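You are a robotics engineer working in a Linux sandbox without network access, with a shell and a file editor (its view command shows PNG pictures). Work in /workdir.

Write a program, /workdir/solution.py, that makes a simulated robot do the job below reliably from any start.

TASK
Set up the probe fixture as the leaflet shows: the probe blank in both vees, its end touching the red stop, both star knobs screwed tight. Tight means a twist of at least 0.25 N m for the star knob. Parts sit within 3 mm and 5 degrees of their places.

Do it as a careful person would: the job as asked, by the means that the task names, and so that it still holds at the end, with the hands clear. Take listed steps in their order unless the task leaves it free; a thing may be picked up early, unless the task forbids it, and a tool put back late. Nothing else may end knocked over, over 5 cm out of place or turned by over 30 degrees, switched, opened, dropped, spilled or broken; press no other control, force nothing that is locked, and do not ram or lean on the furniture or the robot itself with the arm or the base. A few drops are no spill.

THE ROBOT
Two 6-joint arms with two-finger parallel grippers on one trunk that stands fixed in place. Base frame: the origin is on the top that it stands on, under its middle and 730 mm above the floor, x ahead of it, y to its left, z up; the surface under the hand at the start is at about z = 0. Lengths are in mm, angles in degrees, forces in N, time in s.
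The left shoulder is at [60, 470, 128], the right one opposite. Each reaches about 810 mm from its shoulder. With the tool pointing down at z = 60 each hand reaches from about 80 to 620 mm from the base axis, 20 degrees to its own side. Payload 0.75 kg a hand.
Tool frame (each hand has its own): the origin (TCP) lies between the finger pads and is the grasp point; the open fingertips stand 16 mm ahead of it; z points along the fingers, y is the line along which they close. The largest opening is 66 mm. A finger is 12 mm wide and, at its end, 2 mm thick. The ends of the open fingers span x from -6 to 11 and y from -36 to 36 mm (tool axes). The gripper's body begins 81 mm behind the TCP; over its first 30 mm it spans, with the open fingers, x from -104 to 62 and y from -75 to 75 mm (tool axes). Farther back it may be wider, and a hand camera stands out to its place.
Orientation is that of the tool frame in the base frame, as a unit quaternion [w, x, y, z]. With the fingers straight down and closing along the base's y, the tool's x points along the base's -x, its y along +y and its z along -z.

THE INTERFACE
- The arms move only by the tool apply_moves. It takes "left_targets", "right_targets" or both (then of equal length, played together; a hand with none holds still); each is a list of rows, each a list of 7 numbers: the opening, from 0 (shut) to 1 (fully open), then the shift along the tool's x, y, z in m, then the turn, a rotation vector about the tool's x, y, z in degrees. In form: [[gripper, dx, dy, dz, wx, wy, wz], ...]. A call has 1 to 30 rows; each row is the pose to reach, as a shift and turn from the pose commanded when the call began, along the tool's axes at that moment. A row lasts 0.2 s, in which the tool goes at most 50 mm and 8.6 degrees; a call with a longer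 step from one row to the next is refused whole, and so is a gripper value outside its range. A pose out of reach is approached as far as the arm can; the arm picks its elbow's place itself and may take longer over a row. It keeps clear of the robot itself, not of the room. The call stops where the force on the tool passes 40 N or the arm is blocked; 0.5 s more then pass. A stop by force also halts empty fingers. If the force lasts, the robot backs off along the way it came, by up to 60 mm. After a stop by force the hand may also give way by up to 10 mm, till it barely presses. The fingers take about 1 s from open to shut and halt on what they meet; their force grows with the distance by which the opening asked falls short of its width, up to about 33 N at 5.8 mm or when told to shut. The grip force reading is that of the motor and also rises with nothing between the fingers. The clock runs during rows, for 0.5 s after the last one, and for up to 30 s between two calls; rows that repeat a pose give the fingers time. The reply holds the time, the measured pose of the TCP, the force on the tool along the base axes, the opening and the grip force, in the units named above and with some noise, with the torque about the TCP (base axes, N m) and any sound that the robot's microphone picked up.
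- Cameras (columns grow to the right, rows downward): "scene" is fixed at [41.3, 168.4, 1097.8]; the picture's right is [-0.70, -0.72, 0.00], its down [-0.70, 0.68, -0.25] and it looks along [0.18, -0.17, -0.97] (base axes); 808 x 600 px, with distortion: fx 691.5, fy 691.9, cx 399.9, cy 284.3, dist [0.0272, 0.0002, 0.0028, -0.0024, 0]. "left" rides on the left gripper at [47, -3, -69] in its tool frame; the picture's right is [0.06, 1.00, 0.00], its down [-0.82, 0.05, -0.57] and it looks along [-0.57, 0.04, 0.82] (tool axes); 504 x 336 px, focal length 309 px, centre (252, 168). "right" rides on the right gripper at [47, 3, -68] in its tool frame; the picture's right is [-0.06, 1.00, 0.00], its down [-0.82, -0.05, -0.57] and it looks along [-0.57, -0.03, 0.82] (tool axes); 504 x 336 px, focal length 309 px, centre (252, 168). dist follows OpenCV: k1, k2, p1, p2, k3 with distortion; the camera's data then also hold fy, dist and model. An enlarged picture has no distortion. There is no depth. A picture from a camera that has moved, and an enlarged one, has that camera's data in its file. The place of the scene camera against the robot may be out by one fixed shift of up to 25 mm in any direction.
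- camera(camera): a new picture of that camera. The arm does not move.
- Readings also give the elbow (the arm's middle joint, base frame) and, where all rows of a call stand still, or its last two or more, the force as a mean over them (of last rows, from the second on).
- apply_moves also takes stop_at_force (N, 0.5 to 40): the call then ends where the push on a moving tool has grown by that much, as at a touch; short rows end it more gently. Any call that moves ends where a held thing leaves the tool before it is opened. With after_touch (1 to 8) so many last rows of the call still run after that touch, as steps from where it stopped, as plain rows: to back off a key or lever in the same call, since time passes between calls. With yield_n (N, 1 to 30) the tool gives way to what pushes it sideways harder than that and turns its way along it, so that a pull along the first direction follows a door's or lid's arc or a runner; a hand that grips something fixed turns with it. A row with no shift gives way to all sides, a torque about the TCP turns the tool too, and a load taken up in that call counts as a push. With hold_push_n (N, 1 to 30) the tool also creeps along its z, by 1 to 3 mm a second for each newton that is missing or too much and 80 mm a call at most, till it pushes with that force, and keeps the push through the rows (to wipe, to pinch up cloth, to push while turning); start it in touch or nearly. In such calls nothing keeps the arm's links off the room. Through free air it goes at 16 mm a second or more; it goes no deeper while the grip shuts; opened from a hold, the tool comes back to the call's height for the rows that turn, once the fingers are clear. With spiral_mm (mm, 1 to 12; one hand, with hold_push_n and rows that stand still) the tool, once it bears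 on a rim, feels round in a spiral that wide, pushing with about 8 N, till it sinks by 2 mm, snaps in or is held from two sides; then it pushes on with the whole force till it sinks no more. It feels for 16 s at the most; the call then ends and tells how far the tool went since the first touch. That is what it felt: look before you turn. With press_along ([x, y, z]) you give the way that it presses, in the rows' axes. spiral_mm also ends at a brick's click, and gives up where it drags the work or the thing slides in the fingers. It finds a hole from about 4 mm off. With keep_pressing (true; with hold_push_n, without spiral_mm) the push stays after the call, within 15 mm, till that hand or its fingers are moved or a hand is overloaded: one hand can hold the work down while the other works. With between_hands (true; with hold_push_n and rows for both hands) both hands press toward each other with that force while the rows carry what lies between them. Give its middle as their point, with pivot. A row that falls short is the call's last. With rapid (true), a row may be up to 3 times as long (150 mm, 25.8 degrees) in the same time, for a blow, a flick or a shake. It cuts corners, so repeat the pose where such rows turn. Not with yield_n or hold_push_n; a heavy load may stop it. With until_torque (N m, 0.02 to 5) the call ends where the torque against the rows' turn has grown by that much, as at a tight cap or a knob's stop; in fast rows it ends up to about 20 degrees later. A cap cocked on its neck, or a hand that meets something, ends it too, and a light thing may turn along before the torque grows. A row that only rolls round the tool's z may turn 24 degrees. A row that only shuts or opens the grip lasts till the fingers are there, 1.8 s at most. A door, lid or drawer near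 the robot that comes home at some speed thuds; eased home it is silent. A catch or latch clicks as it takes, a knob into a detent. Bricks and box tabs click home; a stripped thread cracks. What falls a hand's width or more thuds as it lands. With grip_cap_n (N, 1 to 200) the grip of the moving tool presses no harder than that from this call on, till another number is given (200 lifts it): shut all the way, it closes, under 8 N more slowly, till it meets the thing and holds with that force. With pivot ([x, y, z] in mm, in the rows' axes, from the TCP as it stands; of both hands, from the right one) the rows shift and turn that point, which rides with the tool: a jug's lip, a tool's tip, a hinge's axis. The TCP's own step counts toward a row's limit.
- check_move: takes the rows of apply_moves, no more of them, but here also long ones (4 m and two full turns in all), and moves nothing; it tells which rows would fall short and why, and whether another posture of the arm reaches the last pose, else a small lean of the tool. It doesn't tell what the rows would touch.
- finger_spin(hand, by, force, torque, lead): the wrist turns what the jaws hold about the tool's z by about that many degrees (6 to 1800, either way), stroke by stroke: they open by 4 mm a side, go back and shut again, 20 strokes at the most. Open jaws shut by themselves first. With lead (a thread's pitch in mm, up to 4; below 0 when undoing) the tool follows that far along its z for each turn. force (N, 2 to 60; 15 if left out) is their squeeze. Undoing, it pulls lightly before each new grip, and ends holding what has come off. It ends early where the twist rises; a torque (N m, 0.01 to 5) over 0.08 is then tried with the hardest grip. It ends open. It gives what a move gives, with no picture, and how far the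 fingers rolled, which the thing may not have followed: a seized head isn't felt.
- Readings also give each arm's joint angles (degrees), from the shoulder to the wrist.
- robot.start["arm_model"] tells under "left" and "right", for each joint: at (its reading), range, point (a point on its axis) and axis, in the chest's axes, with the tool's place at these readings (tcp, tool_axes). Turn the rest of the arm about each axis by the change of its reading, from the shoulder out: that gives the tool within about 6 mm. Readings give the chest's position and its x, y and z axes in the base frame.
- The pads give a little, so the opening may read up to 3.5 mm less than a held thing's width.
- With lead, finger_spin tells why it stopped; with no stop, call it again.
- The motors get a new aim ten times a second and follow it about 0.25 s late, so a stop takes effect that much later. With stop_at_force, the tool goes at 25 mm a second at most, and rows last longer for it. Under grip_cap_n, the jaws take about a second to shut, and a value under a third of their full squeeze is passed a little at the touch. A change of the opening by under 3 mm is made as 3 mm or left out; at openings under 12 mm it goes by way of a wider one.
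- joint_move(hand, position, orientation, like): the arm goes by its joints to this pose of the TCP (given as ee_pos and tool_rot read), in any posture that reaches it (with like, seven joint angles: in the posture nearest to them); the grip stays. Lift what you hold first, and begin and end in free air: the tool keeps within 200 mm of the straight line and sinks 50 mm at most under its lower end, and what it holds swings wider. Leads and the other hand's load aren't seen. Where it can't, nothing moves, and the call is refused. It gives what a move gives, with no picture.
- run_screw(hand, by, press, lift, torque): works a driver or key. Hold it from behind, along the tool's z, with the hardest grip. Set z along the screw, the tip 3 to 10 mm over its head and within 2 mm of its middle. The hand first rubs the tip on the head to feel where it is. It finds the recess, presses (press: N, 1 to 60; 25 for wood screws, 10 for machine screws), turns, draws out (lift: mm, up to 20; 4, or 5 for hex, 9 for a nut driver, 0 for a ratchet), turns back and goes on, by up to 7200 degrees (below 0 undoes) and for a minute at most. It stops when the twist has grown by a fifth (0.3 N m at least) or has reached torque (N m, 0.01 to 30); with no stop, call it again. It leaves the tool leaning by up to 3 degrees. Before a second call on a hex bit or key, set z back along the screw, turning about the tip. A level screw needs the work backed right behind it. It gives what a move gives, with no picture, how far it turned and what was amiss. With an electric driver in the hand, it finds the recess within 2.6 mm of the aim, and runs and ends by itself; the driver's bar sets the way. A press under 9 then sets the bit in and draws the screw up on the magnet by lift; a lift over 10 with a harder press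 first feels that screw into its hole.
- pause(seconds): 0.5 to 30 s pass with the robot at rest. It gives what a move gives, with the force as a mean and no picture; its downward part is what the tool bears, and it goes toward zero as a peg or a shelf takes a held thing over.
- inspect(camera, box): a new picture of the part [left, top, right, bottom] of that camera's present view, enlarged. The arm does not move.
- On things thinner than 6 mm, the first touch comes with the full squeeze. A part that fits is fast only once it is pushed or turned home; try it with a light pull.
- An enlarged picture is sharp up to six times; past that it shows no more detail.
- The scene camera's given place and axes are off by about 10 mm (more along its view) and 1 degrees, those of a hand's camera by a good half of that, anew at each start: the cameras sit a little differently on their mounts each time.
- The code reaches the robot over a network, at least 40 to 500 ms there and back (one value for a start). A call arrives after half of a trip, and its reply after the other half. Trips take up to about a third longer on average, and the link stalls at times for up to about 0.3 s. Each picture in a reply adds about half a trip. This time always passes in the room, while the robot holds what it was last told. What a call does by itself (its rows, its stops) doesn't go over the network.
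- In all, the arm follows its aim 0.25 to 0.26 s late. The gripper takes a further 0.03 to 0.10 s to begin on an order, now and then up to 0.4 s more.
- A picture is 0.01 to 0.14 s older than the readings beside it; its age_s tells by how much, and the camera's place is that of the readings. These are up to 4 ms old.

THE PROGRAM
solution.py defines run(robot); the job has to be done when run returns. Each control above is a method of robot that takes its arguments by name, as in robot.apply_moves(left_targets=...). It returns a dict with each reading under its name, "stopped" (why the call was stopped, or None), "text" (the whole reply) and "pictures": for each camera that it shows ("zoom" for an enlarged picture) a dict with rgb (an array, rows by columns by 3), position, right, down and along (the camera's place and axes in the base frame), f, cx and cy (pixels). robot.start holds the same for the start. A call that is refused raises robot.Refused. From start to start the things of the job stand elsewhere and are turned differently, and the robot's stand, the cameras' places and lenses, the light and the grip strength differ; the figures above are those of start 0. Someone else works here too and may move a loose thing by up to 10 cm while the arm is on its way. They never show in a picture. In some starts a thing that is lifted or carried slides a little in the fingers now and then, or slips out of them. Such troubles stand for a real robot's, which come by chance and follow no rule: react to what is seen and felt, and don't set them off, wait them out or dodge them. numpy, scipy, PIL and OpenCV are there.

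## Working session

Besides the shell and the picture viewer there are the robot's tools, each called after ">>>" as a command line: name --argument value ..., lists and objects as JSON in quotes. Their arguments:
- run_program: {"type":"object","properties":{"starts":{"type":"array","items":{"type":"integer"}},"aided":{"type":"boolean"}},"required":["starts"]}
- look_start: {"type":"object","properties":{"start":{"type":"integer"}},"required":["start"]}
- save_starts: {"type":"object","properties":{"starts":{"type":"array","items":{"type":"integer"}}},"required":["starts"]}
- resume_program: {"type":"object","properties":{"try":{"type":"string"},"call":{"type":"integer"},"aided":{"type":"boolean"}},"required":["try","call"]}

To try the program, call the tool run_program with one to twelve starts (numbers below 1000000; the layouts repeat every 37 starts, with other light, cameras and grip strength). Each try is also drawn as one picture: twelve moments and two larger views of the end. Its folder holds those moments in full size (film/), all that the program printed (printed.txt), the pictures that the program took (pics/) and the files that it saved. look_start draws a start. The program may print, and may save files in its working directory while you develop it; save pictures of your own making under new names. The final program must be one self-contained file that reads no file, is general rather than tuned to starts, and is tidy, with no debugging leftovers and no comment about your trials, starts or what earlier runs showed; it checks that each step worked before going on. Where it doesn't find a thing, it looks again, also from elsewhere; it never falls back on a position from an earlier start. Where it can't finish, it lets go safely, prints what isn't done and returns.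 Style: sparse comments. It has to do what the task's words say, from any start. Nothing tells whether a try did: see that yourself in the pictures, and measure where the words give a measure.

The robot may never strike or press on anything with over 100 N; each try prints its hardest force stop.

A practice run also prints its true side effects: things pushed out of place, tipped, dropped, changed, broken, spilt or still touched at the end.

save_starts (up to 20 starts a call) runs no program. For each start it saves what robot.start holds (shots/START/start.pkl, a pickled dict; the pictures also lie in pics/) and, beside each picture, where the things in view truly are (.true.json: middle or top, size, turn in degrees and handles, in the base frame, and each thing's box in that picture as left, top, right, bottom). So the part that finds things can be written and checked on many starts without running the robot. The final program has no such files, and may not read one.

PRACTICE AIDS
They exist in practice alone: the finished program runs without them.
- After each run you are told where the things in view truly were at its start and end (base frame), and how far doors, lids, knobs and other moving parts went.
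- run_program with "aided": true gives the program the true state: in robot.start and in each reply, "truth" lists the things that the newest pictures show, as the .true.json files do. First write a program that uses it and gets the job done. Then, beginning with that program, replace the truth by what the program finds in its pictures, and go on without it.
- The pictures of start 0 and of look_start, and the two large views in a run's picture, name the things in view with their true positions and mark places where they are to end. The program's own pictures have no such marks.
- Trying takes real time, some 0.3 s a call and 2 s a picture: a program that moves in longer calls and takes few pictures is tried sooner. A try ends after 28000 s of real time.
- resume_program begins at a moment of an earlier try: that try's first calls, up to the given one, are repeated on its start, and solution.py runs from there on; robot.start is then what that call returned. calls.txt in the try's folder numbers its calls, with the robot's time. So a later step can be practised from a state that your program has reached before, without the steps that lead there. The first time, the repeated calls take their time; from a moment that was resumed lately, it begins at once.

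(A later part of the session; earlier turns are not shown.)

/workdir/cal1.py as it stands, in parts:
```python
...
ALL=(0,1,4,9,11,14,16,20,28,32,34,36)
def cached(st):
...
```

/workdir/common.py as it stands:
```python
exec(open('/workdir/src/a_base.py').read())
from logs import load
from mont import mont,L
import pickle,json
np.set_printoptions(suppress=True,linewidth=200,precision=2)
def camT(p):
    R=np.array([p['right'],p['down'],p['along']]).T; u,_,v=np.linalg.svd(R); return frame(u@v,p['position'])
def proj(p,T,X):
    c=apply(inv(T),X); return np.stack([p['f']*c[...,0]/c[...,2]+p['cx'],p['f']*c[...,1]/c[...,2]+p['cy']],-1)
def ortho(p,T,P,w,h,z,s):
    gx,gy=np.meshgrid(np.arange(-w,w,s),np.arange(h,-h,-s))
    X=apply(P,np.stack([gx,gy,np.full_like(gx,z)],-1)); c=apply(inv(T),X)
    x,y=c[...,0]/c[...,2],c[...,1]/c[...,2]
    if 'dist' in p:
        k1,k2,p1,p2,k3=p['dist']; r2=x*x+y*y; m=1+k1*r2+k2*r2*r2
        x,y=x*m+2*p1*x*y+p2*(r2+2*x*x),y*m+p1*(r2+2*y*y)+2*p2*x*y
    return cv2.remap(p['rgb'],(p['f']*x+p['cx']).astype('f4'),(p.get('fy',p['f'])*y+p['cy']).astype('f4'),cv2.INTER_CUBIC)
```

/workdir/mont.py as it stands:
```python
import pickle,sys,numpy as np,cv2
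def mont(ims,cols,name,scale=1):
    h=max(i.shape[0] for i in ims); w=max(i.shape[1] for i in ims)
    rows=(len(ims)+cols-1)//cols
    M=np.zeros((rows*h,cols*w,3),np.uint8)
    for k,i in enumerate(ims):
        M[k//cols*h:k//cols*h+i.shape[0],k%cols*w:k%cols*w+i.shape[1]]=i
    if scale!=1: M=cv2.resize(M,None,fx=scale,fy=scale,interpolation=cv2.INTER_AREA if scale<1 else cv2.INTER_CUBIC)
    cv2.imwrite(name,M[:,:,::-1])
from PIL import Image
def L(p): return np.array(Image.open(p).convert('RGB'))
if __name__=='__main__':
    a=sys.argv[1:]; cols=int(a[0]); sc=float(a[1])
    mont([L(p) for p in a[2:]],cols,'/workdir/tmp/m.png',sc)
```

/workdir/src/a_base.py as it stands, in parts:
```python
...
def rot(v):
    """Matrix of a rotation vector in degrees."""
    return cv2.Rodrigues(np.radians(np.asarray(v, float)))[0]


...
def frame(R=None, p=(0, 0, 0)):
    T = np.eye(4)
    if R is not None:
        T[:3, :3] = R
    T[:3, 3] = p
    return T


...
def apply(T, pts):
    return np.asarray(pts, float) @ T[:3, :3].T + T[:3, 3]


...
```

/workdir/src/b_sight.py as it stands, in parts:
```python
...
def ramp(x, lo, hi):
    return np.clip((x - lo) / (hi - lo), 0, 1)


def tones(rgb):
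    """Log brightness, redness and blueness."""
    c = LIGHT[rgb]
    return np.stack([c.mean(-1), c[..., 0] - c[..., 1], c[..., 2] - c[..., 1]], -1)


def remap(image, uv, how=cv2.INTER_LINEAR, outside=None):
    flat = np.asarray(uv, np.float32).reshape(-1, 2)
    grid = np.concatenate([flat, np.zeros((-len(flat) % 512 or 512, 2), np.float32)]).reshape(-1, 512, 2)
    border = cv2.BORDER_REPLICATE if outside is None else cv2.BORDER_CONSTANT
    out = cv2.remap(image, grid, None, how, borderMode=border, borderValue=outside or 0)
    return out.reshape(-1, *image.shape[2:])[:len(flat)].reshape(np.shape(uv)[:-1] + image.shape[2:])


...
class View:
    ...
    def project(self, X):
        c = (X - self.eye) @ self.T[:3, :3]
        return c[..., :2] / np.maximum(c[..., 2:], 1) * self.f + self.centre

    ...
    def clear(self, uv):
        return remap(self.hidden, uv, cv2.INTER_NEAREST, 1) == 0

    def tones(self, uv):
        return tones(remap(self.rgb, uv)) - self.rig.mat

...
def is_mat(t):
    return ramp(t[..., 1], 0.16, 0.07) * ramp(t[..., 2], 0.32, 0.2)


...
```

```bash
cd /workdir && cat shots.py && cat dims.py | head -50 && python - <<'E'
from cal1 import *
from mont import *
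C,S,tr=cached(28)
V=[x['v'].rgb for x in S if x['tag'] in('survey','plate')]
print([ (x['tag'],x['side']) for x in S][:40])
mont(V[:24],6,'tmp/m.png',0.62)
E
```

```text
from common import *
def shots(run):
    Lg=load(run); out=[]; truth=None; tag=None
    for i,(n,name,kw,r) in enumerate(Lg):
        if name=='note:shot': tag=kw
        if name=='note:truth': truth=kw['things']
        if name in('apply_moves','pause'): last=r
        if name in('camera','inspect'):
            out.append(dict(tag=tag['tag'],thing=tag.get('thing'),side=kw['camera'],p=list(r['pictures'].values())[0],read=last,zoom=name=='inspect'))
    return Lg[0][3],out,truth
from cal1 import *
import sys
def mk(kind,p):
    if kind=='pin': r,c,h=p; return turned([(r-c,0),(r,c),(r,h-c),(r-c,h)])
    if kind=='post': a,b,rn,c,R,h=p; return turned([(4-c,0),(4,c),(4,a),(R,a),(R,b),(rn,b),(rn,h-c),(rn-c,h)])
    if kind=='stop': a,c,c2,R,h=p; return turned([(4-c,0),(4,c),(4,a),(R,a),(R,h-c2),(R-c2,h)])
    if kind=='setter': a,b,rc,n,R,h=p; return turned([(3.2,0),(4,.8),(4,a),(R,a),(R,b),(4,b),(4,n),(rc,n),(rc,h)])
    if kind=='washer': R,ri=p; return turned([(R,0),(R,4)],[(ri,4)])
    if kind=='vee': g,d,y,r,w,l=p; return block(w,[(-l,22),(-g,22),(0,22-d),(g,22),(l,22)],[(-y,r),(y,r)])
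    if kind=='strap': n,t,y1,r1,y2,r2,w,l=p; return block(w,[(-l,t),(n,11),(l,11)],[(y1,r1),(y2,r2)])
    if kind=='knob': rh,a,b,c,R,d,rt,ro,ri=p; return turned([(rh,0),(rh,a),(rt,a,d*.5),(R,b,d),(R,c,d),(rt,25,d*.5)],[(ro,25),(ri,25)],7)
P0={'pin':[4,.8,30],'post':[12,35,3,.8,8,43],'stop':[12,.8,1,10,44],'setter':[12,26,7,27.5,12,34.5],'washer':[11,4.5],'vee':[4,4,17,5,28,26],'strap':[-23,6,4,4.8,36,3.6,22,45],'knob':[9,11,14,22,20,2.5,15,6.3,4.3]}
NAME={'dowel pin':'pin','heel post':'post','end stop':'stop','height setter':'setter','thick washer':'washer','dowelled vee block':'vee','strap clamp':'strap','star knob':'knob','probe blank':'probe'}
def gauge(C,tr):
    return C.marks['plate'].T@inv(frame(rot([0,0,tr[0]['yaw']]),[*tr[0]['centre'][:2],0]))
def escore(shape,T,views,tol=.5):
    s=0
    for v in views:
        J,r,e,l=match_edges(shape,T,v,1.0); s+=(l*(ramp(e,.04,.25)*np.exp(-(r/tol)**2)-.25)).sum()
    return s
def draw(v,shape,T,im=None,col=(0,255,255)):
    im=v.rgb.copy() if im is None else im
    X,_,o=shape.edges(apply(inv(T),v.eye))
    for u in v.project(apply(T,X)): cv2.circle(im,tuple(np.round(np.clip(u,-9e3,9e3)*16).astype(int).tolist()),12,col,-1,16,4)
    return im
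def crop(v,im,p,half=30,size=300):
    u=v.project(p); h=half*v.scale(p); k=size/2/h
    return cv2.warpAffine(im,np.array([[k,0,size/2-k*u[0]],[0,k,size/2-k*u[1]]]),(size,size),flags=cv2.INTER_CUBIC)
if __name__=='__main__':
  inst={k:[] for k in P0}
  for st in ALL:
    C,S,tr=cached(st); G=gauge(C,tr)
    for t in tr:
        k=NAME.get(t['name'])
        if k not in P0 or (st==11 and t['centre'][1]>0) or t['tilt'] not in (0,90,180): continue
        V=[x['v'] for x in S if x['tag']=='close' and x['zoom'] and x['thing']==t]
        if len(V)<2 or (t['tilt']==0 and sum(i[3]==0 for i in inst[k])>=14): continue
        sh=mk(k,P0[k]); best=(-1e9,None)
        Rs=[rot([0,0,t['yaw']+a])@rot([t['tilt'],0,0]) for a in ((0,17,34) if k=='knob' and t['tilt']!=90 else (0,180) if k=='strap' else (0,) if t['tilt']!=90 else range(0,360,20))]
        for R in Rs:
          for dx in ((0,0,0),(2,0,0),(-2,0,0),(0,2,0),(0,-2,0))[:1 if len(Rs)>5 else 5]:
            T=frame(R,apply(G,t['centre'])+dx-R@sh.centre); T[2,3]+=-.3*(t['tilt']==0)*0
            T=fit_pose(sh,T,V,(4,3,2,1.2,.8),np.diag(np.array([.3,.3,10,3,3,1.])**-2)); s=escore(sh,T,V)
            if s>best[0]: best=(s,T)
        inst[k].append([V,best[1],st,t['tilt'],best[0]])
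  pickle.dump(inst,open('tmp/inst.pkl','wb'))
  print({k:len(v) for k,v in inst.items()})
[('survey', 'left'), ('survey', 'left'), ('survey', 'left'), ('survey', 'left'), ('survey', 'left'), ('survey', 'left'), ('survey', 'left'), ('survey', 'left'), ('survey', 'left'), ('survey', 'left'), ('survey', 'left'), ('plate', 'left'), ('plate', 'left'), ('plate', 'left'), ('plate', 'left'), ('plate', 'left'), ('finger', 'left'), ('finger', 'left'), ('finger', 'left'), ('finger', 'left'), ('finger', 'left'), ('finger', 'left'), ('finger', 'left'), ('finger', 'left'), ('finger', 'left'), ('close', 'left'), ('close', 'left'), ('close', 'left'), ('close', 'left'), ('close', 'left'), ('close', 'left'), ('close', 'left'), ('close', 'left'), ('close', 'left'), ('close', 'left'), ('close', 'left'), ('close', 'left'), ('close', 'left'), ('close', 'left'), ('close', 'left')]
```

View /workdir/tmp/m.png

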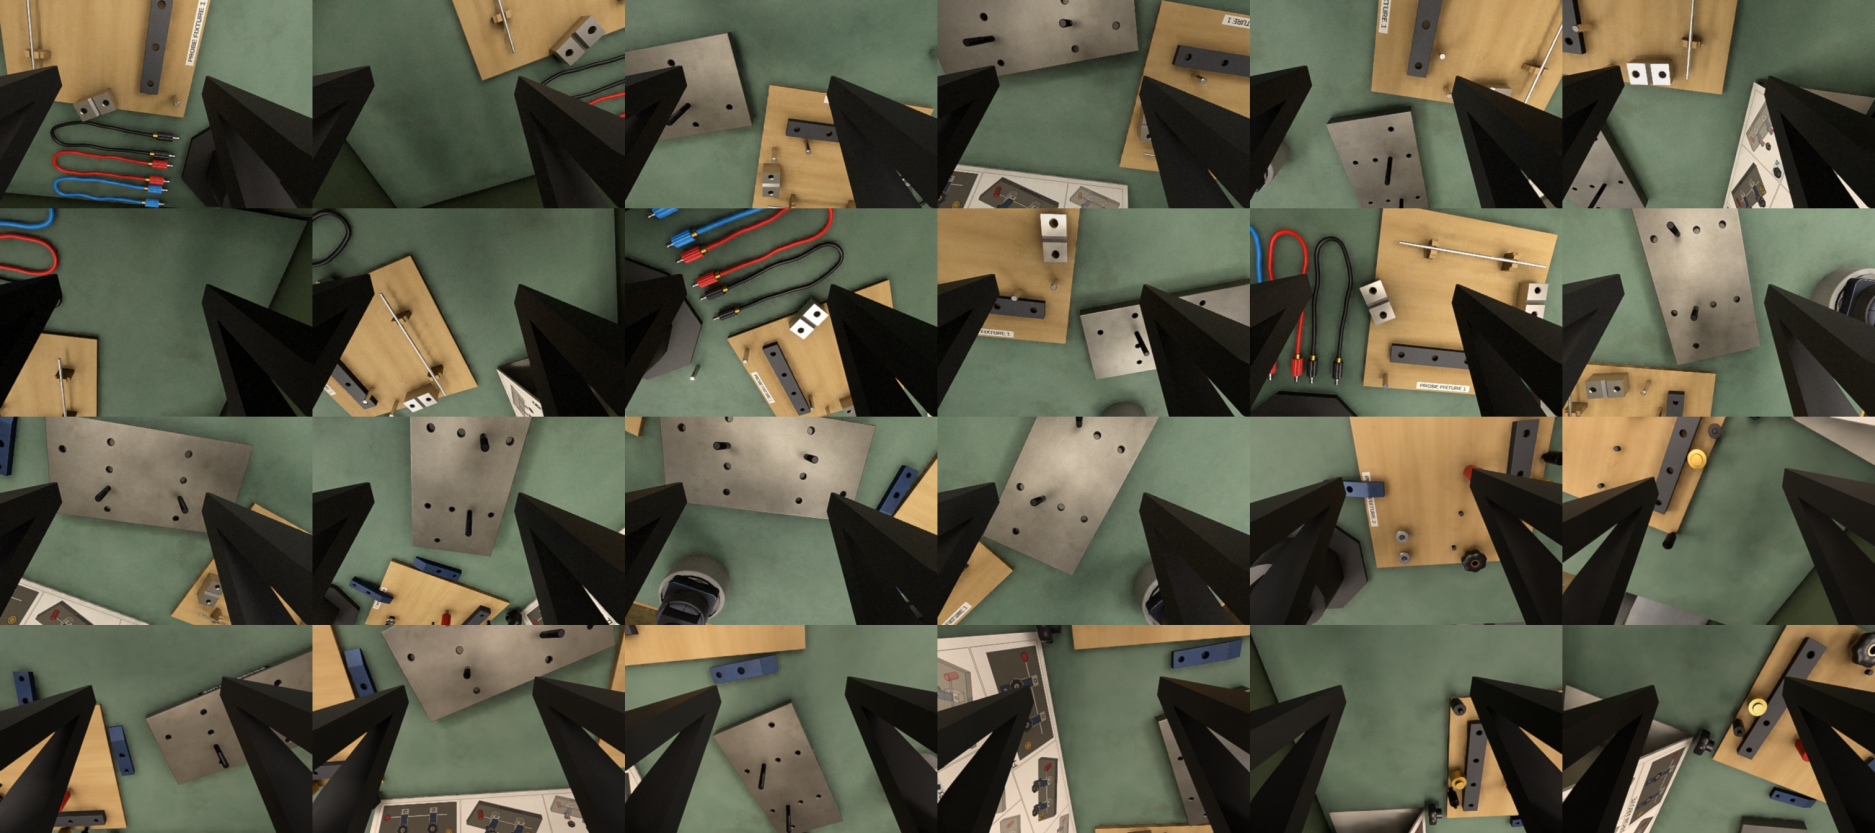

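View /workdir/start0/pics/000_scene.png

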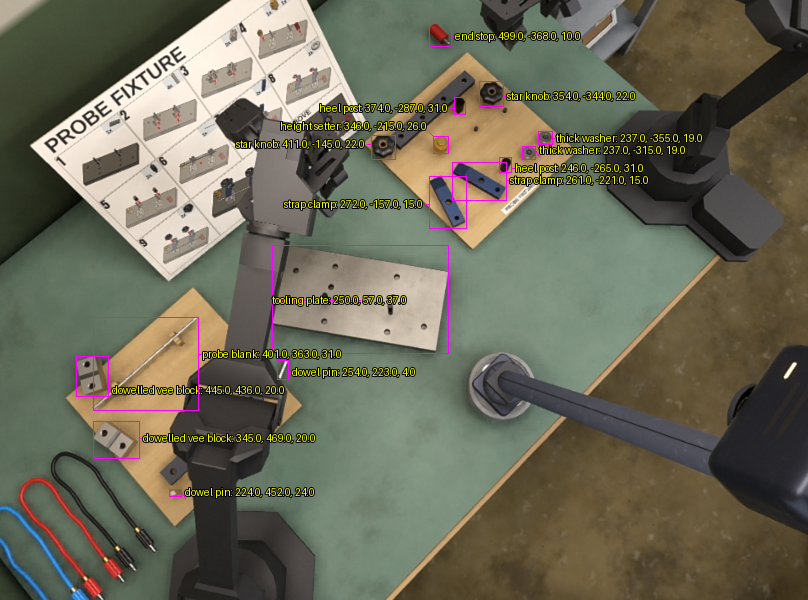

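```bash
cd /workdir && cat > an34.py <<'E'
from cal1 import *
from mont import *
def is_paper(t): return ramp(t[...,0],4.7,5.0)*ramp(t[...,1],.07,.14)*ramp(t[...,1],.45,.35)*ramp(t[...,2],-.18,-.08)
ims=[]
for st in ALL:
    C,S,tr=cached(st); V=[x['v'] for x in S if x['tag'] in('survey','plate')]
    X=np.stack([*np.meshgrid(np.arange(400,640,2.),np.arange(-400,400,2.),indexing='ij'),np.zeros((120,400))],-1)
    mat,pap,n=np.zeros((3,120,400))
    for v in V:
        uv=v.project(X); ok=v.clear(uv)&(np.linalg.norm(X-v.eye,axis=-1)<520); t=v.tones(uv)
        mat+=ok*is_mat(t)*(t[...,0]>3.7); pap+=ok*is_paper(t); n+=ok
    E=((pap-mat)/(n+.3)).astype('f4')
    y=np.arange(-210,211,10.); pts=np.array([(5,a,0) for a in y]+[(-5,a,0) for a in y]+[(a,s*222,0) for a in (4,8,12,16) for s in(-1,1)]); w=np.r_[np.ones(43),-np.ones(43),-np.ones(8)]
    best=(-1e9,)
    P=np.stack(np.meshgrid(np.arange(430,600,2.),np.arange(-160,160,4.)),-1).reshape(-1,2)
    for turn in range(-8,9):
        Q=P[:,None]+(pts@rot([0,0,turn]).T)[:,:2]; s=remap(E,((Q-[400,-400])/2)[...,::-1])@w; k=s.argmax()
        if s[k]>best[0]: best=(s[k],*P[k],turn)
    T=frame(rot([0,0,best[3]]),[*best[1:3],0]); out=[]
    for ang in range(45,82,3):
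        a,b=np.meshgrid(np.arange(5,130,2.),np.arange(-200,200,2.)); W=apply(T,np.stack([a*np.cos(np.radians(ang)),b,a*np.sin(np.radians(ang))],-1))
        g=[];o=[]
        for v in V: uv=v.project(W); o.append(v.clear(uv)); g.append(v.tones(uv)[...,0])
        g,o=np.array(g),np.array(o); m=(g*o).sum(0)/(o.sum(0)+1e-6); var=(abs(g-m)*o).sum(0)/(o.sum(0)+1e-6); out.append((var[o.sum(0)>1].mean(),ang))
    print(st,np.round(best,1),'angle',min(out)[1],'%.3f'%min(out)[0],'%.3f'%np.median([o[0] for o in out]))
    im=np.repeat(((E+1)*127).astype(np.uint8)[...,None],3,-1); q=((apply(T,[[0,-212,0],[0,212,0]])[:,:2]-[400,-400])/2)[:,::-1].astype(int); cv2.line(im,tuple(q[0].tolist()),tuple(q[1].tolist()),(255,0,0),1); ims.append(im)
mont(ims,3,'tmp/m.png',1)
E
OMP_NUM_THREADS=1 python an34.py
```

```text
0 [ 84.4 476.   52.   -2. ] angle 63 0.081 0.147
1 [ 86.3 526.   24.    0. ] angle 63 0.049 0.112
4 [ 83.5 488.   60.    4. ] angle 63 0.081 0.145
9 [ 79.3 468.  128.    1. ] angle 63 0.090 0.168
11 [ 80.7 500.  -12.    2. ] angle 63 0.093 0.152
14 [ 80.1 498.  -20.    1. ] angle 63 0.179 0.228
16 [ 85.4 540.  -64.   -2. ] angle 63 0.059 0.103
20 [ 81. 542. -28.  -2.] angle 69 0.076 0.124
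28 [ 76.3 492.  -40.    0. ] angle 63 0.084 0.175
32 [ 81.8 488.   24.   -4. ] angle 63 0.093 0.160
34 [ 86.1 546.   92.    0. ] angle 66 0.068 0.101
36 [ 84.3 540.  -56.    2. ] angle 66 0.039 0.065
```

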